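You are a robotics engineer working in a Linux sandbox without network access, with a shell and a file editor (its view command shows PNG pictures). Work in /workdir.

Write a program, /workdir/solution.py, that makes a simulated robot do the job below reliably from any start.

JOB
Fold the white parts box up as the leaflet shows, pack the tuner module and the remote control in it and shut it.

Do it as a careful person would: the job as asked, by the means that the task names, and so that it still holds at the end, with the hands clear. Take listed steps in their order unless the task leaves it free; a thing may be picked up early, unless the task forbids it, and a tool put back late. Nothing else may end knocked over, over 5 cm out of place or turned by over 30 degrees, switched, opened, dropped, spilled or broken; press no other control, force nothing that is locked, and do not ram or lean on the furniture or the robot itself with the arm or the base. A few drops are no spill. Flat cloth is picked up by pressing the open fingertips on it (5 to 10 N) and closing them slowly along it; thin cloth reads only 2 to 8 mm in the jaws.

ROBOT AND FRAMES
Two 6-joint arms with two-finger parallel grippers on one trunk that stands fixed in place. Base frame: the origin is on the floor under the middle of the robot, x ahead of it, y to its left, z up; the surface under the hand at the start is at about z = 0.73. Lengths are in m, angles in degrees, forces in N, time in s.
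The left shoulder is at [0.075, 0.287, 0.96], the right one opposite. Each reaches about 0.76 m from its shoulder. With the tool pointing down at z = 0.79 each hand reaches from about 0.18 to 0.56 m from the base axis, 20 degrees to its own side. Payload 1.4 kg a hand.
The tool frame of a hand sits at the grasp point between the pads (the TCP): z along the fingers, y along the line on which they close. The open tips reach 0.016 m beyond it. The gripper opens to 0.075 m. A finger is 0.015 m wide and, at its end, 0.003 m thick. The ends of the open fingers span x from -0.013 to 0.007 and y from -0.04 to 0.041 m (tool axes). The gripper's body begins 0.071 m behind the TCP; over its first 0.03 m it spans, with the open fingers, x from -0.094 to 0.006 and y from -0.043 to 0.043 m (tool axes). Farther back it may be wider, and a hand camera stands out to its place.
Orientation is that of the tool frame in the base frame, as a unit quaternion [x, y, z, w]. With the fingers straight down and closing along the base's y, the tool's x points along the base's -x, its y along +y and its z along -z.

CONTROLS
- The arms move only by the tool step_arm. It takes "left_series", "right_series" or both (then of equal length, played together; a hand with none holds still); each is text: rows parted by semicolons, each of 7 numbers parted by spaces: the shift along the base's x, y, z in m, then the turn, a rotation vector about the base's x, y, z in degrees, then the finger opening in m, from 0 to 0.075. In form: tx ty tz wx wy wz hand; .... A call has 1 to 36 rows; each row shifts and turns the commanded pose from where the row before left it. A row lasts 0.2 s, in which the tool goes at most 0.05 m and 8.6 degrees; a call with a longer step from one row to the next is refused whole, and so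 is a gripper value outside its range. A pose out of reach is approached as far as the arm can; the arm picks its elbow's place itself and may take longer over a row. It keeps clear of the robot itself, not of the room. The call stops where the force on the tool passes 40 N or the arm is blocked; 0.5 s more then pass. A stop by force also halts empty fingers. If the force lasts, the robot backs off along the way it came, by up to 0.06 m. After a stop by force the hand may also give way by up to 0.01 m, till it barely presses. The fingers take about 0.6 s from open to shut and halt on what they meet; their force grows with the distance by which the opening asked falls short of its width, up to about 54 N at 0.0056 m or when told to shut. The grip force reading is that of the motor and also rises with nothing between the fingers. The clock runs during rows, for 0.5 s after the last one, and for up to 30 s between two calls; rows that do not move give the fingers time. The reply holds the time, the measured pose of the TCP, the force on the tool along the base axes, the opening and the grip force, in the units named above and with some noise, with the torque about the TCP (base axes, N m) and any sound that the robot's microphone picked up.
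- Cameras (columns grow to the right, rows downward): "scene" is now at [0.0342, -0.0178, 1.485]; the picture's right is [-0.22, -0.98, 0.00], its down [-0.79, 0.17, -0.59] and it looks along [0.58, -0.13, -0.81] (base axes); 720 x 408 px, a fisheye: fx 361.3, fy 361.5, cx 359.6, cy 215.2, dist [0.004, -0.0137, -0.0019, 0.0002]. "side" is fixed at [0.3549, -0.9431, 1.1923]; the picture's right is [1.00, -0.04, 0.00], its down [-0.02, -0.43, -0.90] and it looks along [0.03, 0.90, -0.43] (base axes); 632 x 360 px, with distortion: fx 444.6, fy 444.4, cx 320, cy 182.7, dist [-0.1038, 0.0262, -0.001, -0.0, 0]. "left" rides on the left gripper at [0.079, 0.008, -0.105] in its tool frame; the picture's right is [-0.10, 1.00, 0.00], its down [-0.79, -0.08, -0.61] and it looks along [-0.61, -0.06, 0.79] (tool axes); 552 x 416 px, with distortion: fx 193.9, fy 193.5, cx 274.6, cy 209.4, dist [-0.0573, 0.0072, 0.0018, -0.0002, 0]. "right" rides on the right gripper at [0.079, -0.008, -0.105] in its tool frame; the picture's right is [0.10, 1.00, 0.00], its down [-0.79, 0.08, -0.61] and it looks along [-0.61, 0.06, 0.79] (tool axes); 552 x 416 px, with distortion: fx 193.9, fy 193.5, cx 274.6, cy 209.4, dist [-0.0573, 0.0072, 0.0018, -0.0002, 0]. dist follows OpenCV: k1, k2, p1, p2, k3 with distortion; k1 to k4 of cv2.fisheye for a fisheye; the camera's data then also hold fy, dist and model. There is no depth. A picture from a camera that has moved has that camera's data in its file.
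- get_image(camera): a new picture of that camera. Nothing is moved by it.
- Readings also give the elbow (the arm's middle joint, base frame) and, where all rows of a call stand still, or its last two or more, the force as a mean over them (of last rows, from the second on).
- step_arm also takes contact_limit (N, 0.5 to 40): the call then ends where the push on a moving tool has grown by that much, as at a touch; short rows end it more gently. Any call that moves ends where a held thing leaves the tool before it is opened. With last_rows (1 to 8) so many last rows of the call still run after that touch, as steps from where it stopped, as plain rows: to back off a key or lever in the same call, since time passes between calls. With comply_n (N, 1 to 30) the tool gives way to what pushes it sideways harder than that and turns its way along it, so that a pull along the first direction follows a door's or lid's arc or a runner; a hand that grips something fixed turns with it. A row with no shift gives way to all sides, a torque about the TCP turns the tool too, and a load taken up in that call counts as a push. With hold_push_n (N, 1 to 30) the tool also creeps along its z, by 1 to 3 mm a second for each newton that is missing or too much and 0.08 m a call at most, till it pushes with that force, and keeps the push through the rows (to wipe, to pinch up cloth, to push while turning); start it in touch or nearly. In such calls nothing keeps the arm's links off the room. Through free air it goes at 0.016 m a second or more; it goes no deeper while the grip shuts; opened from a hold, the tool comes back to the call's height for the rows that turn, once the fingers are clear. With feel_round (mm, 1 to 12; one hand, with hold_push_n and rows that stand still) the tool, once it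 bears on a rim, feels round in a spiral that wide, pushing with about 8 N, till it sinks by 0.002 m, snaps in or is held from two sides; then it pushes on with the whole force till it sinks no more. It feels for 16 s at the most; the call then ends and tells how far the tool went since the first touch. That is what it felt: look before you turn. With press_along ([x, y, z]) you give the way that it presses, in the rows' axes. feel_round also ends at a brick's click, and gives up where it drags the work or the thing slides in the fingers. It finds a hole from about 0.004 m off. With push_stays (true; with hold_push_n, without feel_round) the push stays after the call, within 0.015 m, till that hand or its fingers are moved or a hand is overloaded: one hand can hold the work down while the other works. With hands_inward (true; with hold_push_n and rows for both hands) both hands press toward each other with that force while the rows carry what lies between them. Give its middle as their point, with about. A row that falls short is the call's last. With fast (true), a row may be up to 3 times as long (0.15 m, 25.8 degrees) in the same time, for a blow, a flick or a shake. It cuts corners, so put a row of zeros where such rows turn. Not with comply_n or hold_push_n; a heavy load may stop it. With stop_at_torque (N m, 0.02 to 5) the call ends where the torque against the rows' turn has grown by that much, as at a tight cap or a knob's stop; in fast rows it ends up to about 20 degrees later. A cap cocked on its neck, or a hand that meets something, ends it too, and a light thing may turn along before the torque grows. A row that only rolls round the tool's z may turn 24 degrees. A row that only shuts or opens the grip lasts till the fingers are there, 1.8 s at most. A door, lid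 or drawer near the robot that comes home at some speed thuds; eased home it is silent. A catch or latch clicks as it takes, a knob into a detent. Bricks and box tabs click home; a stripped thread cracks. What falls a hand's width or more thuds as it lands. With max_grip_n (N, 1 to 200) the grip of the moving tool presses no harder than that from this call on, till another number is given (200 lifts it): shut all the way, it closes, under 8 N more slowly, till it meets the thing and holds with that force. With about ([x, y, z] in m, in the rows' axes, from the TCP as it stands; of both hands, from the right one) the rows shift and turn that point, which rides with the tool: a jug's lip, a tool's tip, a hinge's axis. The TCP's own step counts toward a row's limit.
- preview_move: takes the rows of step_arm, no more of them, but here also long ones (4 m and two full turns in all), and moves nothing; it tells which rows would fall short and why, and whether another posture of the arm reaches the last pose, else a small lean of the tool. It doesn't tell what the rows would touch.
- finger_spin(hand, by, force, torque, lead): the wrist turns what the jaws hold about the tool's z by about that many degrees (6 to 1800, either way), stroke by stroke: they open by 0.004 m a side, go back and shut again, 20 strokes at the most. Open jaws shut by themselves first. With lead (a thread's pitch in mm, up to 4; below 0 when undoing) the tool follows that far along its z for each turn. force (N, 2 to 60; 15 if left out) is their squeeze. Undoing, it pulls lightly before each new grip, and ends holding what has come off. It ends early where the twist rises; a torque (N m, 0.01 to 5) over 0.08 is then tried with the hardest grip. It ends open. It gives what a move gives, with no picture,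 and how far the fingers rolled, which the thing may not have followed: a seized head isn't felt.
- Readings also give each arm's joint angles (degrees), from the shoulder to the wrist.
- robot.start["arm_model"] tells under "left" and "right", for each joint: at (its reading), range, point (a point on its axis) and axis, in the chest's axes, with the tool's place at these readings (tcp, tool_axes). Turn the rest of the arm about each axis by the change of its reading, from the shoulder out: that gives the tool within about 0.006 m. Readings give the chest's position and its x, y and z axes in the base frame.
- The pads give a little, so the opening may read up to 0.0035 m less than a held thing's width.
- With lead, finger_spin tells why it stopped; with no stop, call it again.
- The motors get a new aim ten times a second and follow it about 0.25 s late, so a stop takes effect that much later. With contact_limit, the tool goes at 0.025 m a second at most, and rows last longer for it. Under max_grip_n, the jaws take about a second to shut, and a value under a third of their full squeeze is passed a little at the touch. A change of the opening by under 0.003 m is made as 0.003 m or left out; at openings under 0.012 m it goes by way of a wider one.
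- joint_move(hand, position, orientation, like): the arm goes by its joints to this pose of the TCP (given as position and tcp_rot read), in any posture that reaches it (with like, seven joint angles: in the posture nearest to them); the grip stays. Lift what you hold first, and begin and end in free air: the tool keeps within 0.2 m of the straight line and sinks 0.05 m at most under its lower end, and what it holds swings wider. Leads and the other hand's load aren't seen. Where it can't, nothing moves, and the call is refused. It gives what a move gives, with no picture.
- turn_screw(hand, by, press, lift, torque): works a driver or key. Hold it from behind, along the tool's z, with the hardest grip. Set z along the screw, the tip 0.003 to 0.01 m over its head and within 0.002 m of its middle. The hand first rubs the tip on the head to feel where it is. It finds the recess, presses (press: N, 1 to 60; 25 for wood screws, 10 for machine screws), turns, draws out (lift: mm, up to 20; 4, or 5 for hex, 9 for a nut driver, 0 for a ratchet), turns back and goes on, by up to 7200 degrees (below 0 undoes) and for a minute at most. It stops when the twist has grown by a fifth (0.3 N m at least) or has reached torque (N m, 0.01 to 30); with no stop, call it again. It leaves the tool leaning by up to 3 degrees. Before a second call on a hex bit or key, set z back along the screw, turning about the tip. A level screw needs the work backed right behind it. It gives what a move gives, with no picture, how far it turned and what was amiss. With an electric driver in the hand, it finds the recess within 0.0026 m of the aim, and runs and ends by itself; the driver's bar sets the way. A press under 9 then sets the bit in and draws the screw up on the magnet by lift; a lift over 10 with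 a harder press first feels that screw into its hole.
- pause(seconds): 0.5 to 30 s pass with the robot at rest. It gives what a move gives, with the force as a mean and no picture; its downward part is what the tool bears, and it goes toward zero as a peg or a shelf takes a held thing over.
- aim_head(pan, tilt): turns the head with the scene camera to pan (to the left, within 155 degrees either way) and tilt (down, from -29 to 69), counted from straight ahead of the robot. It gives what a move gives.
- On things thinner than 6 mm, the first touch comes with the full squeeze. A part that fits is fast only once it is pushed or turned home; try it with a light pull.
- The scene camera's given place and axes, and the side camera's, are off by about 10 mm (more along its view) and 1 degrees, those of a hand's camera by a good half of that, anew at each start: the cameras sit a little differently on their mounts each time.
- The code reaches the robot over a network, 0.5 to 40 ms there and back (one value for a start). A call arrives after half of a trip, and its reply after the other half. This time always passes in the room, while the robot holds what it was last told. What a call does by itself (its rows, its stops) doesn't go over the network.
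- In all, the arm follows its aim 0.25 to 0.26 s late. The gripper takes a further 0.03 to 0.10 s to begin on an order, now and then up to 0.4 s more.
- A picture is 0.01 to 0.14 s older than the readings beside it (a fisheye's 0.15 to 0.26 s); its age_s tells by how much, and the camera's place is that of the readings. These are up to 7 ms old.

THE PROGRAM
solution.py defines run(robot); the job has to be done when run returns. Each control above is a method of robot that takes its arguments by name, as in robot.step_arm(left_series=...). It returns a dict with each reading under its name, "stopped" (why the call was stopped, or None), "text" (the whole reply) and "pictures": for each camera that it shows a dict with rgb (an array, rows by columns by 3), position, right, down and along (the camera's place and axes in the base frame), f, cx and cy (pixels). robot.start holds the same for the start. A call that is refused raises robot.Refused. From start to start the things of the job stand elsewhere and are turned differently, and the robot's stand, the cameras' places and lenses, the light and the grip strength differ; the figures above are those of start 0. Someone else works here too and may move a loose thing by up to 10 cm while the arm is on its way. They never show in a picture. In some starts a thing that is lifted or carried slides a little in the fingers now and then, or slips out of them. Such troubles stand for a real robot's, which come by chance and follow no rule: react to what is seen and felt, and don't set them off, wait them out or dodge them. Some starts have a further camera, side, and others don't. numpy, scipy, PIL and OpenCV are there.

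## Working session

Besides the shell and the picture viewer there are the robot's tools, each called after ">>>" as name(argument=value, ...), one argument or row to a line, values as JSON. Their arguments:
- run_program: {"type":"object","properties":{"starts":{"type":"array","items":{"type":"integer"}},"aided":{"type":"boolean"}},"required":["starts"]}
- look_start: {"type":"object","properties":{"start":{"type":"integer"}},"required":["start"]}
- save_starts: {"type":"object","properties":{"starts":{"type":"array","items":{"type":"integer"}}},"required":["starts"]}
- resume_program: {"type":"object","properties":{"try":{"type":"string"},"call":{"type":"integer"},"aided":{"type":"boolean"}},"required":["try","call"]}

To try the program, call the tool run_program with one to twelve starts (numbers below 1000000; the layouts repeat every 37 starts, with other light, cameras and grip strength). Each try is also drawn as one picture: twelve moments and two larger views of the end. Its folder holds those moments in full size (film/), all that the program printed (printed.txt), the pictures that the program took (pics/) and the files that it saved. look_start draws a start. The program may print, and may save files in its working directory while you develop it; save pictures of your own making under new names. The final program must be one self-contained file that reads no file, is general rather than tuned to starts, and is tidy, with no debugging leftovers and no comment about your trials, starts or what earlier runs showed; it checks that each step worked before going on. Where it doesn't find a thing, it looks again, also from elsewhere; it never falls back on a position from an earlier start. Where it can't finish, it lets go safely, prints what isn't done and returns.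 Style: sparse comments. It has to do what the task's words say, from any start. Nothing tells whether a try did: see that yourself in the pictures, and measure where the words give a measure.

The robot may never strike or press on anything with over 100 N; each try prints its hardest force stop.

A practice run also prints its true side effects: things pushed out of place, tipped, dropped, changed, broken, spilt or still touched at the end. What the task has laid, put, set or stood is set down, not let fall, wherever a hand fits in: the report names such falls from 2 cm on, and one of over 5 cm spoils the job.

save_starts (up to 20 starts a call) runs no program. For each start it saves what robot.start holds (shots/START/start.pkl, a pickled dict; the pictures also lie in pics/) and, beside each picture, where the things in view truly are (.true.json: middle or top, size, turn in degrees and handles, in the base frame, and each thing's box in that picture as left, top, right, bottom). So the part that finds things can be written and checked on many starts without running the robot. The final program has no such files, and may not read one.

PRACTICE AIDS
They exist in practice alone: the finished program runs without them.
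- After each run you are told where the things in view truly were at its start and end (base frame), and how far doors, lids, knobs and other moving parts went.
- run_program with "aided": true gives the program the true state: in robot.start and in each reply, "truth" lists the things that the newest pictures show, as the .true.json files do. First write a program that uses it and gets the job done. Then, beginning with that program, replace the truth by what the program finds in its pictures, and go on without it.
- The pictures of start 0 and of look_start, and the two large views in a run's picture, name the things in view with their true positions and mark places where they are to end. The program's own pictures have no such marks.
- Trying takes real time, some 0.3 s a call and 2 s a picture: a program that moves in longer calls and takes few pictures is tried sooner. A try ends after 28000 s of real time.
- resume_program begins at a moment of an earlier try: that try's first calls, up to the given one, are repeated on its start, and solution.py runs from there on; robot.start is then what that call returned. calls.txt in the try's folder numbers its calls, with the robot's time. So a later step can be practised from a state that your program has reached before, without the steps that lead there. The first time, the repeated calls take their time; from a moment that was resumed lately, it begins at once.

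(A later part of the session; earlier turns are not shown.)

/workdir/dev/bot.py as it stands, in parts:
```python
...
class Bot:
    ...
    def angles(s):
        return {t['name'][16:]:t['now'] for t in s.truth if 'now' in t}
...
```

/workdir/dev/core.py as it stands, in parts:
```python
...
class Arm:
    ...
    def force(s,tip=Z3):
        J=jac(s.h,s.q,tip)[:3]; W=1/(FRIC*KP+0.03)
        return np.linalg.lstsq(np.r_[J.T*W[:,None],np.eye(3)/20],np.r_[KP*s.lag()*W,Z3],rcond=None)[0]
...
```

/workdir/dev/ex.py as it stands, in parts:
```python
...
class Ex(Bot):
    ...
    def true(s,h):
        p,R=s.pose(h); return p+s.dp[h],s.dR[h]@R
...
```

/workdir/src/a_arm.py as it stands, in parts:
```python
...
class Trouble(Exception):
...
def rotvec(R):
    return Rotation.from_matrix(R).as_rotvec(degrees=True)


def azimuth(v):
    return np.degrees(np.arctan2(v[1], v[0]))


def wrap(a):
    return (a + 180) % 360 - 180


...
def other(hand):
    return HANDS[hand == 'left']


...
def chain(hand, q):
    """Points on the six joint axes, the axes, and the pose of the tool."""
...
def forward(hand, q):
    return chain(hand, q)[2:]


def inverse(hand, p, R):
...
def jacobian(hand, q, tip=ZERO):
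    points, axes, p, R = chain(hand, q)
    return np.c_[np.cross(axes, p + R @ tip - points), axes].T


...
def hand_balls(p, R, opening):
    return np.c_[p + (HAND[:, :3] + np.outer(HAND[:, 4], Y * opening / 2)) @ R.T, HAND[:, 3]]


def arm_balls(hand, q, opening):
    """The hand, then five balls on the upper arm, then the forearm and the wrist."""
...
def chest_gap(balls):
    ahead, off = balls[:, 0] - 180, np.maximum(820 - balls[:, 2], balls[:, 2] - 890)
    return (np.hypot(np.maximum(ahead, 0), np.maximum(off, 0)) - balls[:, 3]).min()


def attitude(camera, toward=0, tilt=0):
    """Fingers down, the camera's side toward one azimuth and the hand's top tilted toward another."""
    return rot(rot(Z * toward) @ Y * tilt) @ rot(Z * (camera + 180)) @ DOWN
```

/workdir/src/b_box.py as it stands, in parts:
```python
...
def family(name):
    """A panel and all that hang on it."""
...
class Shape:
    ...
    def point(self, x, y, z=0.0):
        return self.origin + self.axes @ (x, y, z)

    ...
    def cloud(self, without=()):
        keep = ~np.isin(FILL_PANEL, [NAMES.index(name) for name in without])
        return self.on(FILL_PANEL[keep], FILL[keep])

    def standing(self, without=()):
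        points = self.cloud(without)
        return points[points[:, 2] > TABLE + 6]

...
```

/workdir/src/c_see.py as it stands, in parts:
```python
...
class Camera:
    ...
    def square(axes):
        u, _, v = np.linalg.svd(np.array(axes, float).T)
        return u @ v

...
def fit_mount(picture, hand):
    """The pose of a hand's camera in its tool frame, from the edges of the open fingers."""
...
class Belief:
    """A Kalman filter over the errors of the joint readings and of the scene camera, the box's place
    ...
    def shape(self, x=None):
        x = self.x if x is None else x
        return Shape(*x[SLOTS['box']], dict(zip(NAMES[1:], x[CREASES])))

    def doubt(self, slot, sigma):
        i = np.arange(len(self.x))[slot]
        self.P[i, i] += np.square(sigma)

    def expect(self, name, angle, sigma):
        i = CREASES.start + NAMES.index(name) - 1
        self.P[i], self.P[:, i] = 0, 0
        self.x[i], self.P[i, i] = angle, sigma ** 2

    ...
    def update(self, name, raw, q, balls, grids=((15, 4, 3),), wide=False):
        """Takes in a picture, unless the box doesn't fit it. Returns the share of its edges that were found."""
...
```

View /workdir/start0/pics/000_scene.png

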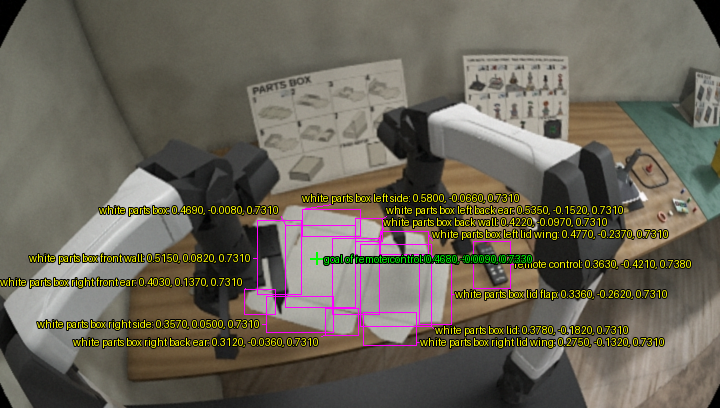

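```bash
cd /workdir; cat > src/d_rig.py <<'EOF'


# ---------------------------------------------------------------- moving

class Way:
    """The pose of a point that rides on the tool, the opening, and the force and torque to exert there."""

    def __init__(self, p, R, tip=ZERO, opening=OPEN, force=ZERO, torque=ZERO):
        self.p, self.R, self.tip, self.opening, self.force, self.torque = p, R, tip, opening, force, torque

    def but(self, **changes):
        return Way(**{**vars(self), **changes})

    def moved(self, shift):
        return self.but(p=self.p + shift)

    def at(self, tip):
        shift = self.R @ (tip - self.tip)
        return self.but(p=self.p + shift, tip=tip, torque=self.torque - np.cross(shift, self.force))


def line(a, b, count=None):
    a = a.at(b.tip)
    turn = rotvec(b.R @ a.R.T)
    count = count or int(max(norm(b.p - a.p) / 30, norm(turn) / 7, norm(b.force - a.force) / 4)) + 1
    return [b.but(p=a.p + (b.p - a.p) * t, R=rot(turn * t) @ a.R, force=a.force + (b.force - a.force) * t,
                  torque=a.torque + (b.torque - a.torque) * t) for t in np.arange(1, count + 1) / count]


def through(*ways):
    return [way for a, b in zip(ways, ways[1:]) for way in line(a, b)]


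def raised(hand, q, height):
    """The posture with the wrist lifted till the hand is above this height."""
    q, pitch = q.copy(), q[1:4].sum()
    for _ in range(8):
        points, axes, p, R = chain(hand, q)
        balls = hand_balls(p, R, OPEN)
        short = np.clip(height - (balls[:, 2] - balls[:, 3]).min(), 0, 40)
        if short < 1:
            break
        moves = np.radians(np.cross(axes[1], points[3] - points[1:3]))
        q[1:3] += np.linalg.solve([moves @ np.cross(axes[1], Z), moves[:, 2]], [0, short])
        q[2] = max(q[2], 25)
        q[3] = np.clip(pitch - q[1] - q[2], LOW[3] + 4, HIGH[3] - 4)
    return q


class Arm:
    """The joints are springs with friction, so each command lies beyond its aim by the load and the friction."""

    def __init__(self, hand, belief, reply):
        self.hand, self.belief = hand, belief
        self.read(reply)
        self.command, self.way = self.pose, Way(*self.pose)
        self.park = inverse(hand, vec(300, 340 if hand == 'left' else -340, 940), DOWN)

    def read(self, reply):
        self.pose = (vec(*reply[self.hand + '_position']) * 1000,
                     Rotation.from_quat(reply[self.hand + '_tcp_rot']).as_matrix())
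        self.q, self.width = inverse(self.hand, *self.pose), reply[self.hand + '_grip_width'] * 1000

    @property
    def error(self):
        return self.belief.x[SLOTS[self.hand]]

    def here(self):
        return Way(*forward(self.hand, self.q + self.error), opening=self.way.opening).at(self.way.tip)

    def balls(self):
        return arm_balls(self.hand, self.q + self.error, self.width)

    def joints(self, way):
        q = inverse(self.hand, way.p - way.R @ way.tip, way.R)
        return None if q is None else q - self.error

    def strain(self, q, way):
        if not (way.force.any() or way.torque.any()):
            return 0
        return jacobian(self.hand, q, way.tip).T @ np.r_[way.force, way.torque] / STIFFNESS

    def commands(self, ways):
        last, drag = self.q, np.clip((inverse(self.hand, *self.command) - self.q) / FRICTION, -1, 1)
        for way in ways:
            q = self.joints(way)
            if q is None or (q < LOW).any() or (q > HIGH).any():
                raise Trouble(f'the {self.hand} hand does not reach its aim')
            last, drag = q, np.clip(drag + (q - last) / 0.1, -1, 1)
            yield forward(self.hand, np.clip(q + FRICTION * drag + self.strain(q, way), LOW + 0.5, HIGH - 0.5))

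    def route(self, goal, height):
        """Up, across by the joints, and down."""
        first, last = self.q + self.error, self.joints(goal) + self.error
        a, b = raised(self.hand, first, height), raised(self.hand, last, height)
        across = [raised(self.hand, q, height) for q in np.linspace(a, b, int(abs(b - a).max() / 3) + 2)[1:]]
        ways = [self.here().at(ZERO)]
        for k, q in enumerate([*np.linspace(first, a, 8), *across, *np.linspace(b, last, 8)]):
            way = Way(*forward(self.hand, q), opening=self.way.opening if k < 8 else goal.opening)
            if norm(way.p - ways[-1].p) > 24 or norm(rotvec(way.R @ ways[-1].R.T)) > 4.5:
                ways.append(way)
        return ways[1:] + [goal]


class Rig:
    def __init__(self, robot):
        self.robot, self.reply = robot, robot.start
        self.belief = Belief({hand: fit_mount(robot.start['pictures'][hand], hand) for hand in HANDS})
        self.arms = {hand: Arm(hand, self.belief, robot.start) for hand in HANDS}
        self.keep, self.far = 0.62, 545.0

    @property
    def box(self):
        return self.belief.shape()

    def call(self, control, **arguments):
        try:
            reply = getattr(self.robot, control)(**arguments)
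        except self.robot.Refused as refusal:
            raise Trouble(f'{control} was refused: {refusal}') from None
        if 'left_position' in reply:
            self.reply = reply
            for arm in self.arms.values():
                arm.read(reply)
        return reply

    def attempt(self, paths, **options):
        """Plays the ways of one or both hands. Returns why they were cut short, if they were."""
        count = max(map(len, paths.values()))
        paths = {hand: list(ways) + [ways[-1]] * (count - len(ways)) for hand, ways in paths.items()}
        poses = {hand: [self.arms[hand].command, *self.arms[hand].commands(ways)] for hand, ways in paths.items()}
        rows, stop = {hand: [] for hand in paths}, None
        for k in range(count):
            steps = {hand: (p[k + 1][0] - p[k][0], rotvec(p[k + 1][1] @ p[k][1].T)) for hand, p in poses.items()}
            parts = int(max(max(norm(shift) / 48, norm(turn) / 8.4) for shift, turn in steps.values())) + 1
            for hand, (shift, turn) in steps.items():
                row = *shift / parts / 1000, *turn / parts, np.clip(paths[hand][k].opening, 0, OPEN) / 1000
                rows[hand] += [' '.join(f'{v:.6f}' for v in row)] * parts
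        for i in range(0, max(map(len, rows.values())), 36):
            reply = self.call('step_arm', **{hand + '_series': ';'.join(rows[hand][i:i + 36]) for hand in rows}, **options)
            stop = reply['stopped'] or 'out of reach' in reply['text'] and 'out of reach'
            if stop:
                break
        for hand in paths:
            arm = self.arms[hand]
            arm.command, arm.way = poses[hand][-1], paths[hand][-1]
            if stop:
                arm.command, arm.way = arm.pose, arm.here().but(opening=arm.width)
        return stop

    def play(self, paths, **options):
        stop = self.attempt(paths, **options)
        if stop:
            raise Trouble(f'a move was cut short: {stop}')

    def go(self, hand, *ways, **options):
        self.play({hand: through(self.arms[hand].way, *ways)}, **options)

    def rest(self, hand):
        """Ties the command to the pose that the arm has, as rows only ever add to it."""
        arm = self.arms[hand]
        p, R = arm.pose
        self.call('joint_move', hand=hand, position=list(p / 1000), orientation=list(Rotation.from_matrix(R).as_quat()),
                  like=list(self.reply[hand + '_joint angles']))
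        arm.command, arm.way = (p, R), arm.here()

    def travel(self, goals):
        """Takes hands over the box to these ways, or to their parking places where there is none."""
        height, paths = max(self.box.cloud()[:, 2].max(), TABLE + 55) + 30, {}
        for hand, goal in goals.items():
            arm = self.arms[hand]
            goal = goal or Way(*forward(hand, arm.park + arm.error))
            if abs(arm.joints(goal) - arm.q).max() > 2 or abs(goal.opening - arm.way.opening) > 1:
                paths[hand] = arm.route(goal, height)
        if paths:
            self.play(paths)

    def park(self, *hands):
        self.travel(dict.fromkeys(hands or HANDS))

    def picture(self, name):
        return Camera(self.call('get_image', camera=name)['pictures'][name])

    def blockers(self, name):
        return np.concatenate([np.delete(arm.balls(), np.s_[BARE:len(HAND)], 0) if hand == name
                               else arm.balls() * (1, 1, 1, 1.2) for hand, arm in self.arms.items()])

    def glance(self, name, **options):
        q = self.arms[name].q if name in HANDS else None
        found = self.belief.update(name, self.picture(name), q, self.blockers(name), **options)
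        for arm in self.arms.values():
            if not arm.way.force.any():
                arm.way = arm.here()
        return found

    def look(self, hand):
        """Brings the belief up to date by the camera of a hand that is in free air."""
        self.rest(hand)
        if not self.glance(hand):
            raise Trouble('the box is not where it was')

    def approach(self, hand, way):
        self.travel({hand: way})
        self.look(hand)
EOF
cat > src/e_plan.py <<'EOF'


# ---------------------------------------------------------------- choosing postures

class Option:
    """One way to do a step: the room that the arm takes for it, and its least margin (1 is ample)."""

    def __init__(self, rig, hand, key, ways, card, cost=0.0):
        self.hand, self.key, self.cost = hand, key, cost
        self.margin, rooms = 1.2, []
        arm, upper = rig.arms[hand], np.s_[len(HAND):len(HAND) + 5]
        for way in ways:
            q = arm.joints(way)
            if q is None:
                self.margin = -9
                break
            aim = q + arm.strain(q, way)
            self.limit((np.minimum(q, aim) - LOW) / 10, (HIGH - np.maximum(q, aim)) / 10, (min(q[2], aim[2]) - 30) / 20)
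            if self.margin < 0:
                self.margin -= 1
                break
            balls = arm_balls(hand, q + arm.error, way.opening)
            gripper = balls[:len(HAND)]
            self.limit(chest_gap(np.delete(balls, upper, 0)) / 20, (rig.far - balls[:, 0] - balls[:, 3]) / 15,
                       (gripper[:, 2] - gripper[:, 3] - TABLE - 3)[HAND[:, 2] < -30] / 10)
            if len(card):
                self.limit((cdist(gripper[:, :3], card).min(1) - gripper[:, 3]) / 12)
            rooms.append(balls)
            if way.force.any():
                # The robot keeps its commanded pose clear of itself, and takes a far one for being blocked.
                rooms.append(np.delete(arm_balls(hand, aim, way.opening), np.s_[BARE:upper.stop], 0) - (0, 0, 0, 8))
                stretch = norm(forward(hand, aim)[0] - forward(hand, q)[0])
                self.limit(chest_gap(rooms[-1]) / 20, ((150 if way is ways[0] else 220) - stretch) / 40)
        self.room = np.concatenate(rooms) if self.margin > -1 else None

    def limit(self, *margins):
        self.margin = min(self.margin, *map(np.min, margins))

    @property
    def worth(self):
        return 3 * min(self.margin, 1) - self.cost


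def best(options):
    return max(options, key=lambda option: option.worth)


def best_pair(workers, holders):
    """The worth and margin of the best two options that keep the arms apart, and the two."""
    workers, holders = (sorted((o for o in options if o.margin > -1), key=lambda o: -o.worth)
                        for options in (workers, holders))
    found = (-np.inf, -9, None, None)
    for a in workers:
        for b in holders:
            if min(a.worth - b.cost, b.worth - a.cost) > found[0]:
                margin = min(a.margin, b.margin, gap(a.room, b.room) / 25, 1)
                found = max(found, (3 * margin - a.cost - b.cost, margin, a, b), key=lambda f: f[0])
    return found


def holding(box, key, push=0.0):
    """Shut fingers that press on a spot of the box."""
    spot, toward, tilt, camera = key
    return Way(box.point(*spot), attitude(toward + camera, toward, tilt), TIP, 0.0, -Z * push)


def holders(rig, hand, spots, card, push=18):
    box, side = rig.box, 1 if hand == 'left' else -1
    keys = itertools.product(spots, side * vec(50, 90, 130), (10, 25, 40), (0, -45, 45, -90, 90))
    return [Option(rig, hand, key, [holding(box, key, push)], card, key[2] / 100 + spots.index(key[0]) * 0.03) for key in keys]


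def with_holder(rig, workers, spots, card):
    """The best of these options together with a hold by the other hand."""
    found = [(-np.inf, -9, None, None)]
    for hand in HANDS:
        own = [option for option in workers if option.hand == hand and option.margin > 0]
        if own:
            found.append(best_pair(own, holders(rig, other(hand), spots, card)))
    return max(found, key=lambda f: f[0])[1:]


def hold(rig, option, push=18):
    hand, key = option.hand, option.key
    rig.approach(hand, holding(rig.box, key).moved(Z * 70))
    way = holding(rig.box, key)
    rig.go(hand, way.moved(Z * 6), way.moved(Z * 2), way, way.but(force=-Z * push))


def release(rig, hand):
    way = rig.arms[hand].way.but(force=ZERO, torque=ZERO)
    rig.go(hand, way, way.moved(Z * 20), way.moved(Z * 70))
EOF
cat > src/f_fold.py <<'EOF'


# ---------------------------------------------------------------- folding with one hand

class Edge:
    """A panel with a free edge: its crease's middle, the way out from there, its width, places to take it."""

    def __init__(self, middle, out, width, places):
        self.middle, self.out, self.width, self.places = vec(*middle, 0), out, width, places
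        self.along = np.cross(Z, out)


EDGES = {'top': Edge((0, -129.6), -Y, 63.4, (0, -15, 15)), 'flap': Edge((0, 262.6), Y, 49.6, (0, -40, 40)),
         'right side': Edge((96.5, 0), X, 58.2, (0, -45, 45)), 'left side': Edge((-96.5, 0), -X, 58.2, (0, -45, 45)),
         'right wing': Edge((92, 213), X, 50.1, (0, -10, 10)), 'left wing': Edge((-92, 213), -X, 50.1, (0, -10, 10))}
LEAN = 45.0


def pinching(box, edge, key, inset, lean=-2.5, opening=OPEN, push=0.0, torque=0.0, height=CARD, squeeze=0.0):
    """One fingertip on the parent panel, so far inside the crease, with the hand leaning inward."""
    place, side, pitch = key
    along = box.way(*edge.along)
    camera = azimuth(along * side)
    R = rot(-along * lean) @ attitude(camera, camera, pitch)
    tip = TIP + (6 * np.sign(pitch), -np.sign(R[:, 1] @ box.way(*edge.out)) * opening / 2, 0)
    spot = box.point(*(edge.middle + edge.along * place - edge.out * inset + Z * height))
    return Way(spot, R, tip, opening - squeeze, -Z * push, -along * torque)


def plan_fold(rig, box, name):
    edge, card, options = EDGES[name], box.standing(family(name)), []
    states = [(12, -2.5, OPEN, 22, -500), (12, 25, 60, 19, 250), (15, LEAN, 60, 19, 250), (45, LEAN, 25, 19, 250)]
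    for hand, *key in itertools.product(HANDS, edge.places, (1, -1), (-25, -12, 0, 12, 25)):
        ways = [pinching(box, edge, key, *state) for state in states[:2 if name == 'top' else 4]]
        options.append(Option(rig, hand, key, ways, card, abs(key[2]) / 33 + abs(key[0]) / 66))
    return best(options)


def angle_of(box, name):
    return box.angles[name] + box.angles['inner'] * (name == 'top')


def expect_fold(rig, name, angle, sigma):
    if name == 'top':
        rig.belief.expect('top', angle / 2, 3)
        rig.belief.expect('inner', angle / 2, sigma)
    else:
        rig.belief.expect(name, angle, sigma)
    rig.belief.doubt(SLOTS['box'], (4, 4, 1.5))


def inset_for(edge, angle):
    room = 69 - edge.width * cos(angle) - CARD * sin(angle)
    return edge.width + 4 if room > edge.width + 3 else min(room, 0.9 * edge.width)


def pinch(rig, hand, name, key, aim, most):
    """Pins the parent panel with one finger and bends the panel up with the other. Returns how far."""
    box, edge = rig.box, EDGES[name]
    angle, width = angle_of(box, name), edge.width
    inset = inset_for(edge, angle)

    def way(*state, **more):
        return pinching(box, edge, key, inset, *state, **more)

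    def opening(lean, angle):
        if angle < 90 + lean:
            return inset * cos(lean) + width * cos(angle - lean) + 1.5
        return (inset * sin(angle) + CARD) / sin(angle - lean)

    def carried(lean):
        """The panel's angle while its edge sticks to the outer pad."""
        return lean + np.degrees(np.arcsin(min((width * sin(angle) + inset * sin(lean)) / width, 1))) - 0.001

    first, torque = (-2.5, -500) if angle < 8 else (0, 0)
    slides, flat = carried(most) > most + 50, inset > width and aim > 160
    if slides:
        top = min(aim, 150 if flat else 90 + most + np.degrees(np.arcsin(inset * cos(most) / width)), 170)
        end = opening(most, top)
    else:
        top, end = carried(most), opening(most, carried(most)) - 4
    bite = 7 if angle < 8 else 5
    rows = [way(first, height=z) for z in (5, 3, 2)]
    rows += [way(first, OPEN, 22 * t, torque * t) for t in np.linspace(0.2, 1, 5)]
    rig.play({hand: rows}, max_grip_n=16 if angle < 25 else 13)
    rows = [way(first, opening(0, carried(0)), 22, torque, squeeze=bite)] * 2
    for lean in np.linspace(first, most, int((most - first) / 7) + 2)[1:]:
        span = max(opening(lean, carried(lean)), end)
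        rows.append(way(lean, span, 20, 250, squeeze=min(bite + 2, span - end + 5 * (not slides))))
    if slides:
        rows += [way(most, g, 20, 250, squeeze=min(bite, g - end)) for g in np.linspace(span, end, 8)[1:]]
    rows.append(rows[-1])
    if flat:
        top = min(aim, 180)
        low = np.degrees(np.arcsin((CARD + (inset - end) * sin(top)) / end))
        down = [way(lean, end, 24, -250) for lean in np.linspace(most, low, 7)[1:]]
        rows += down + [down[-1]] * (1 + getattr(rig, 'dwell', 0)) + [way(lean, end, 20) for lean in np.linspace(low, most, 7)[1:]]
    back = [(most, end + 10, 16), (most, end + 22, 13), (most - 7, end + 35, 11), (most - 14, end + 48, 9), (most - 21, OPEN, 7)]
    rows += [way(lean, min(g, OPEN), push) for lean, g, push in back]
    rows += through(rows[-1], way(12, OPEN, 3), way(5, height=6))
    if rig.attempt({hand: rows}):
        here = rig.arms[hand].way.at(rows[0].tip * (1, rig.arms[hand].width / rows[0].opening, 1))
        rig.play({hand: [here.but(opening=g, tip=here.tip * (1, g / here.opening, 1)) for g in np.linspace(here.opening + 10, OPEN, 4)]})
    rig.go(hand, way(height=14), max_grip_n=200)
    note(rig, hand, 'pinch from %.0f inset %.0f top %.0f end %.0f' % (angle, inset, top, end))  #D
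    return top


def fold(rig, name, least, aim):
    """Bends a panel, pinch by pinch, till it stays at the least angle or has been as far as it goes."""
    edge, option = EDGES[name], plan_fold(rig, rig.box, name)
    note(rig, None, 'FOLD', name, option.hand, option.key, round(option.margin, 2))  #D
    if option.margin < 0:
        raise Trouble(f'the {name} is out of reach')
    hand, key, top = option.hand, option.key, 0

    def hover(height):
        return pinching(rig.box, edge, key, inset_for(edge, angle_of(rig.box, name)), height=height)
    rig.park(other(hand))
    rig.approach(hand, hover(75))
    for _ in range(10):
        angle = angle_of(rig.box, name)
        if angle >= least or top >= 180:
            break
        rig.go(hand, hover(14))
        rig.look(hand)
        rig.go(hand, hover(8))
        top = pinch(rig, hand, name, key, aim / rig.keep, LEAN if aim > 30 else 28)
        expect_fold(rig, name, max(min(top - 17, top * rig.keep), angle), 12)
        rig.look(hand)
        if top > 120 and angle_of(rig.box, name) > angle + 3:
            rig.keep = np.clip(angle_of(rig.box, name) / top, 0.47, 0.7)
    rig.go(hand, rig.arms[hand].way.moved(Z * 60))
EOF
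cat > src/z_debug.py <<'EOF'


# ================================================================ debugging
import os, pickle, sys, time
np.set_printoptions(precision=1, suppress=True, linewidth=200)
TRUE = {'front wall': 'front', 'wall top': 'top', 'inner wall': 'inner', 'back wall': 'back', 'lid flap': 'flap',
        'right lid wing': 'right wing', 'left lid wing': 'left wing'}
class D: calls = 0; angles = {}; pose = None; things = {}; shown = {}; cheat = True; tilt = 0; t0 = time.time(); z = 0
def short(n): return ''.join(w[0].upper() for w in n.split()[:-1]) + n.split()[-1]
def fmt(v, d=0): return ' '.join('%.*f' % (d, x) for x in v)
def take(reply):
    for t in reply.get('truth') or []:
        n = t['name'][16:]; n = TRUE.get(n, n)
        if t['name'] == 'white parts box': D.pose = vec(t['centre'][0] * 1000, t['centre'][1] * 1000, t['yaw']); D.tilt = t['tilt']; D.z = t['centre'][2] * 1000 - 731
        elif t['name'].startswith('white parts box') and 'now' in t: D.angles[n] = t['now']
        else: D.things[t['name']] = t
def note(rig, hand, *words):
    out = [D.calls, *words]
    if hand:
        a = rig.arms[hand]; b = rig.box; w = a.here(); J = jacobian(hand, a.q, a.way.tip)[:3]; W = 1 / (FRICTION * STIFFNESS + 30)
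        F = np.linalg.lstsq(np.r_[J.T * W[:, None], np.eye(3) / 20], np.r_[STIFFNESS * (inverse(hand, *a.command) - a.q) * W, ZERO], rcond=None)[0]
        out += ['|', hand[0], 'tip', fmt((w.p - b.origin) @ b.axes), 'err', fmt((w.p - a.way.p) @ b.axes), 'F', fmt(F @ b.axes), 'g %.1f' % a.width]
    ch = {n: v for n, v in D.angles.items() if abs(v - D.shown.get(n, 0)) > 1.5}; D.shown.update(ch)
    out += ['|', *('%s %.0f' % (short(n), v) for n, v in ch.items())]
    if D.pose is not None:
        d = D.pose - D.shown.get('pose', D.pose); d[2] = wrap(d[2])
        if abs(d).max() > 2 or D.tilt > 1.5: out += ['| box moved', fmt(d), 'tilt %.0f' % D.tilt]
        if abs(d).max() > 2 or 'pose' not in D.shown: D.shown['pose'] = D.pose
    print(*out)
def save(rig):
    os.makedirs('st', exist_ok=True)
    pickle.dump(({k: v for k, v in vars(rig).items() if k not in ('robot', 'reply')}, {k: v for k, v in vars(D).items() if k[0] != '_'}), open('st/%d.pkl' % D.calls, 'wb'))
_call, _attempt, _rest, _glance, _picture = Rig.call, Rig.attempt, Rig.rest, Rig.glance, Rig.picture
def call(rig, control, **kw):
    r = _call(rig, control, **kw); D.calls += 1; take(r)
    extra = [l[:170] for l in r['text'].split('\n') if 'left_position' in r and not l.startswith(('left_', 'right_', 'time', 'chest', 'head', 'left joints', 'right joints', 'stops so far'))]
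    if extra: print('  ', D.calls, '>>', extra)
    return r
def attempt(rig, *a, **k): r = _attempt(rig, *a, **k); save(rig); return r
def rest(rig, hand): _rest(rig, hand); save(rig)
def picture(rig, name):
    cam = _picture(rig, name); c = copy.copy(cam); del c.smooth
    pickle.dump(dict(cam=c, name=name, q={h: a.q for h, a in rig.arms.items()}, width={h: a.width for h, a in rig.arms.items()}, belief=rig.belief, balls=rig.blockers(name), angles=dict(D.angles), pose=D.pose, things=D.things), open('p_%03d_%s.pkl' % (D.calls, name), 'wb'))
    D.last = cam; return cam
def cheat(rig, sigma=2):
    B = rig.belief; i = np.arange(18, 21); B.P[i], B.P[:, i] = 0, 0; B.x[i] = D.pose; B.P[i, i] = np.square([sigma, sigma, sigma / 3])
    for n, v in D.angles.items(): B.expect(n, v, 2 if v > 2 else 0.3)
def glance(rig, name, **kw):
    before = copy.deepcopy((rig.belief.x, rig.belief.P)); found = _glance(rig, name, **kw)
    if D.pose is None: return found
    d = rig.belief.x[18:21] - D.pose; d[2] = wrap(d[2]); A = rig.box.angles
    fresh = [TRUE.get(t['name'][16:], t['name'][16:]) for t in rig.reply.get('truth') or []]
    bad = {short(n): '%.0f/%.0f' % (A[n], v) for n, v in D.angles.items() if abs(A[n] - v) > 4 and n not in ('top', 'inner')}
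    if abs(A['top'] + A['inner'] - D.angles.get('top', 0) - D.angles.get('inner', 0)) > 5: bad['roll'] = '%.0f+%.0f' % (A['top'], A['inner'])
    if not found or bad or abs(d[:2]).max() > 9 or abs(d[2]) > 4:
        print('  ', D.calls, 'VISION', name, found, '%.2f' % rig.belief.share, fmt(d, 1), bad)
        if D.cheat:
            rig.belief.x, rig.belief.P = before; cheat(rig); q = rig.arms[name].q if name in HANDS else None
            rig.belief.update(name, D.last, q, rig.blockers(name)); found = True
            for arm in rig.arms.values():
                if not arm.way.force.any(): arm.way = arm.here()
    return found
Rig.call, Rig.attempt, Rig.rest, Rig.glance, Rig.picture = call, attempt, rest, glance, picture
class Loader(pickle.Unpickler):
    def find_class(self, module, name): return globals()[name] if name in ('Belief', 'Arm', 'Way', 'Camera', 'Option', 'Thing', 'Shape') else super().find_class(module, name)
def load(f): return Loader(open(f, 'rb')).load()
def begin(robot, state=None):
    sys.stdout = open('log.txt', 'w', buffering=1)
    import types; sys.modules.setdefault(Rig.__module__, types.SimpleNamespace(**globals()))
    if not state:
        take(robot.start); return Rig(robot)
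    rig = Rig.__new__(Rig); a, d = load('/workdir/runs/%s/st/%d.pkl' % state); vars(rig).update(a)
    for k, v in d.items(): setattr(D, k, v)
    rig.robot, rig.reply = robot, robot.start; take(robot.start)
    for arm in rig.arms.values(): arm.read(robot.start)
    return rig
EOF
python - <<'EOF'
import json
j=json.load(open('/workdir/shots/7/pics/000_scene.true.json'))
j=j if isinstance(j,list) else j.get('things',j)
for t in j: print({k:v for k,v in t.items() if k!='box'})
EOF
grep -n "^NAMES" dev/*.py | cut -c1-500; cat runs/028_start7/log.txt | cut -c1-150 | head -50
```

```text
{'name': 'white parts box', 'centre': [0.389, 0.016, 0.731], 'size': [0.193, 0.143, 0.003], 'yaw': 176.0, 'tilt': 0, 'foot_top_z': [0.73, 0.733]}
{'name': 'tuner module', 'centre': [0.52, 0.301, 0.738], 'size': [0.042, 0.084, 0.017], 'yaw': 4.0, 'tilt': 0, 'foot_top_z': [0.73, 0.747]}
{'name': 'white parts box inside', 'top': [0.389, 0.014, 0.733], 'size': [0.166, 0.106], 'yaw': 176.0}
{'name': 'remote control', 'centre': [0.381, -0.438, 0.738], 'size': [0.042, 0.12, 0.016], 'yaw': 114.0, 'tilt': 0, 'foot_top_z': [0.73, 0.746]}
{'name': 'white parts box right front ear', 'centre': [0.271, 0.122, 0.731], 'handles': [[0.277, 0.145, 0.731]], 'moves': 'turns', 'axis': [1.0, -0.07, 0.0], 'pivot': [0.268, 0.093, 0.731], 'now': -0.0, 'shut_open': [90.0, 0.0]}
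{'name': 'white parts box front wall', 'centre': [0.396, 0.116, 0.731], 'moves': 'turns', 'axis': [1.0, -0.07, 0.0], 'pivot': [0.394, 0.087, 0.731], 'now': -0.0, 'shut_open': [90.0, 0.0]}
{'name': 'white parts box right side', 'centre': [0.263, 0.025, 0.731], 'moves': 'turns', 'axis': [0.07, 1.0, 0.0], 'pivot': [0.293, 0.023, 0.731], 'now': -0.0, 'shut_open': [90.0, 0.0]}
{'name': 'white parts box wall top', 'centre': [0.398, 0.149, 0.731], 'moves': 'turns', 'axis': [1.0, -0.07, 0.0], 'pivot': [0.398, 0.145, 0.731], 'now': -0.0, 'shut_open': [90.0, 0.0]}
{'name': 'white parts box inner wall', 'centre': [0.401, 0.181, 0.731], 'handles': [[0.402, 0.201, 0.731]], 'moves': 'turns', 'axis': [1.0, -0.07, 0.0], 'pivot': [0.399, 0.152, 0.731], 'now': -0.0, 'shut_open': [90.0, 0.0]}
{'name': 'white parts box right lid wing', 'centre': [0.261, -0.175, 0.731], 'handles': [[0.24, -0.188, 0.731]], 'moves': 'turns', 'axis': [0.07, 1.0, 0.0], 'pivot': [0.283, -0.173, 0.731], 'now': 0.0, 'shut_open': [90.0, 0.0]}
{'name': 'white parts box right back ear', 'centre': [0.257, -0.072, 0.731], 'handles': [[0.259, -0.095, 0.731]], 'moves': 'turns', 'axis': [-1.0, 0.07, 0.0], 'pivot': [0.258, -0.043, 0.731], 'now': 0.0, 'shut_open': [90.0, 0.0]}
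{'name': 'white parts box lid', 'centre': [0.375, -0.18, 0.731], 'moves': 'turns', 'axis': [-1.0, 0.07, 0.0], 'pivot': [0.379, -0.113, 0.731], 'now': -0.0, 'shut_open': [90.0, 0.0]}
{'name': 'white parts box back wall', 'centre': [0.381, -0.085, 0.731], 'moves': 'turns', 'axis': [-1.0, 0.07, 0.0], 'pivot': [0.384, -0.055, 0.731], 'now': -0.0, 'shut_open': [90.0, 0.0]}
{'name': 'white parts box lid flap', 'centre': [0.368, -0.27, 0.731], 'handles': [[0.367, -0.288, 0.731]], 'moves': 'turns', 'axis': [-1.0, 0.07, 0.0], 'pivot': [0.37, -0.246, 0.731], 'now': -0.0, 'shut_open': [90.0, 0.0]}
{'name': 'white parts box left front ear', 'centre': [0.521, 0.104, 0.731], 'handles': [[0.511, 0.128, 0.731]], 'moves': 'turns', 'axis': [1.0, -0.07, 0.0], 'pivot': [0.52, 0.075, 0.731], 'now': -0.0, 'shut_open': [90.0, 0.0]}
{'name': 'white parts box left side', 'centre': [0.514, 0.007, 0.731], 'moves': 'turns', 'axis': [-0.07, -1.0, 0.0], 'pivot': [0.485, 0.009, 0.731], 'now': 0.0, 'shut_open': [90.0, 0.0]}
dev/lib.py:200:NAMES = list(PANELS)
dev/model.py:36:NAMES={'front wall':'front','wall top':'top','inner wall':'inner','back wall':'back','lid':'lid','lid flap':'flap','right side':'sideR','left side':'sideL','right front ear':'fearR','left front ear':'fearL','right back ear':'bearR','left back ear':'bearL','right lid wing':'wingR','left lid wing':'wingL'}
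sideR right (0, 1, 25) 0.98
8 hover r tip 86.8 0.4 7.0 | err 1.1 0.4 -1.0 | F -0.4 -0.5 -2.4 | g 75.0 |  | box 
10 turn ask 57.8 r tip 91.7 3.5 4.4 | err 6.0 3.5 -1.6 | F 0.1 -0.0 0.2 | g 75.0 |  | box 
   from 0 d 11 top 132 max 53 set 0  ratio 0.01
15 hover r tip 86.4 1.4 6.4 | err 0.7 1.4 -1.6 | F -0.3 -0.5 -2.1 | g 75.0 |  | box 
17 turn ask 57.8 r tip 96.3 5.0 4.1 | err 10.6 5.0 -1.9 | F -0.8 0.0 0.7 | g 75.0 | sideR 20 | box 
   from 0 d 11 top 132 max 53 set 20  ratio 0.37
22 hover r tip 84.5 -0.1 8.4 | err 1.2 -0.1 0.4 | F -0.9 -1.3 -4.5 | g 75.0 |  | box 
24 turn ask 52.4 r tip 93.6 3.2 5.8 | err 10.3 3.2 -0.2 | F -0.6 -0.0 -0.5 | g 75.0 | sideR 27 | box 
   from 20 d 13 top 132 max 75 set 27  ratio 0.37
29 hover r tip 80.3 1.3 7.4 | err -0.3 1.3 -0.6 | F -0.1 -0.3 -0.5 | g 75.0 |  | box 
31 turn ask 47.9 r tip 88.3 1.0 6.0 | err 7.7 1.0 -0.0 | F -0.0 -0.0 -1.3 | g 74.7 | sideR 37 | box 
   from 27 d 16 top 132 max 86 set 37  ratio 0.43
36 hover r tip 75.6 0.4 7.9 | err -0.2 0.4 -0.1 | F -0.8 -0.8 -3.2 | g 74.7 |  | box 
38 turn ask 18.9 r tip 82.8 0.7 7.2 | err 7.0 0.7 1.2 | F 0.4 0.1 -1.8 | g 75.0 | sideR 62 | box 
   from 37 d 21 top 132 max 132 set 62  ratio 0.47
43 hover r tip 57.6 -0.0 6.4 | err 0.4 -0.0 -1.6 | F -1.1 -0.3 -2.3 | g 75.0 |  | box 
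45 turn ask 16.1 r tip 66.5 0.7 7.1 | err 9.3 0.7 1.1 | F -0.5 0.2 -0.5 | g 75.0 | sideR 71 fearR -1 bearR -1 | box 
   from 62 d 39 top 164 max 164 set 54  ratio 0.33
50 hover r tip 63.8 2.1 6.4 | err -0.4 2.1 -1.6 | F -0.5 -0.1 -0.2 | g 75.0 | sideR 54 | box 
52 turn ask 16.4 r tip 72.8 0.7 7.2 | err 8.7 0.7 1.2 | F -0.0 0.0 -1.7 | g 74.5 | sideR 74 | box 
   from 54 d 32 top 158 max 158 set 74  ratio 0.46
sideL right (-45, -1, 25) 1.3
61 hover r tip -85.4 44.2 7.9 | err 0.3 -0.8 -0.1 | F 0.2 -0.1 -1.6 | g 74.6 |  | box 
63 turn ask 57.8 r tip -87.6 47.9 5.0 | err -1.9 2.9 -1.0 | F 0.6 -0.2 -0.2 | g 74.5 | sideL 14 | box 
   from 0 d 11 top 143 max 53 set 14  ratio 0.27
68 hover r tip -84.0 45.3 10.4 | err 0.7 0.3 2.4 | F -0.4 -0.1 -0.1 | g 74.6 |  | box 
70 turn ask 54.5 r tip -88.5 47.4 5.2 | err -3.8 2.4 -0.8 | F 1.9 0.4 0.8 | g 74.7 | sideL 23 | box 4 -1 1 0 0
   from 14 d 12 top 143 max 68 set 23  ratio 0.34
75 hover r tip -81.1 44.0 9.1 | err 1.1 -1.0 1.1 | F -0.0 -0.9 -1.3 | g 74.7 |  | box 
77 turn ask 50.5 r tip -84.8 47.5 5.9 | err -2.6 2.5 -0.1 | F 0.8 -0.1 0.0 | g 74.7 | sideL 34 | box 
   from 23 d 14 top 145 max 80 set 34  ratio 0.43
82 hover r tip -77.5 43.9 9.2 | err -0.2 -1.1 1.2 | F 0.4 -0.7 -2.0 | g 74.7 |  | box 
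84 turn ask 13.4 r tip -78.6 47.3 5.0 | err -1.2 2.3 -1.0 | F 0.7 0.0 0.3 | g 73.1 | sideL 61 | box 
   from 34 d 19 top 148 max 148 set 61  ratio 0.41
89 hover r tip -57.4 45.9 8.2 | err 1.1 0.9 0.2 | F 0.2 -1.2 -1.7 | g 73.1 |  | box 
91 turn ask 16.3 r tip -61.7 45.1 6.2 | err -3.2 0.1 0.2 | F 0.3 -0.1 -1.3 | g 74.9 | sideL 69 fearL -1 bearL -1 | box 
   from 61 d 38 top 162 max 162 set 23  ratio 0.14
96 hover r tip -81.4 42.2 12.1 | err 0.8 -2.8 4.1 | F -0.2 1.2 0.7 | g 74.9 | sideL 10 | box -12 5 1 1 0
98 turn ask 50.6 r tip -82.6 43.8 5.9 | err -0.4 -1.2 -0.1 | F 0.6 0.5 0.5 | g 74.5 | sideL 23 | box -15 5 1 1 0
   from 23 d 14 top 145 max 79 set 17  ratio 0.22
103 hover r tip -83.0 42.1 12.2 | err 0.9 -2.9 4.2 | F -0.3 0.4 -0.1 | g 74.5 | sideL 7 | box -11 3 1 1 0
105 turn ask 53.3 r tip -83.9 45.0 5.9 | err 0.0 0.0 -0.1 | F -0.1 -0.1 -0.4 | g 74.7 | sideL 21 | box -15 4 2 1 0
   from 17 d 13 top 144 max 72 set 17  ratio 0.24
fearR left (-1, 30, 0, 0) ((0, 50), np.int64(-50), 10, -90) 1
fix l 30 of 112 moved [-1.4  1.4 23.6] off [  3.9   4.4 -13.4  19.3   6.5   1.1]
117 45 l tip 62.5 -96.1 27.3 | err -6.9 2.9 3.3 | F -1.9 2.9 -3.5 | g 74.9 | sideR 90 fearR 40 | box 
118 120 l tip 65.9 -44.1 24.1 | err 5.0 4.5 0.1 | F -1.0 2.6 -3.3 | g 75.0 | sideR 70 fearR 110 | box 
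119 top 171 l tip 88.0 -29.4 23.4 | err -1.8 -2.3 -0.6 | F 0.2 0.6 -0.2 | g 45.5 | sideR 68 fearR 130 | box 
121 up l tip 56.7 -83.2 86.8 | err -2.4 0.9 1.8 | F 2.3 -2.2 4.9 | g 74.6 | sideR 72 fearR 68 | box 
```

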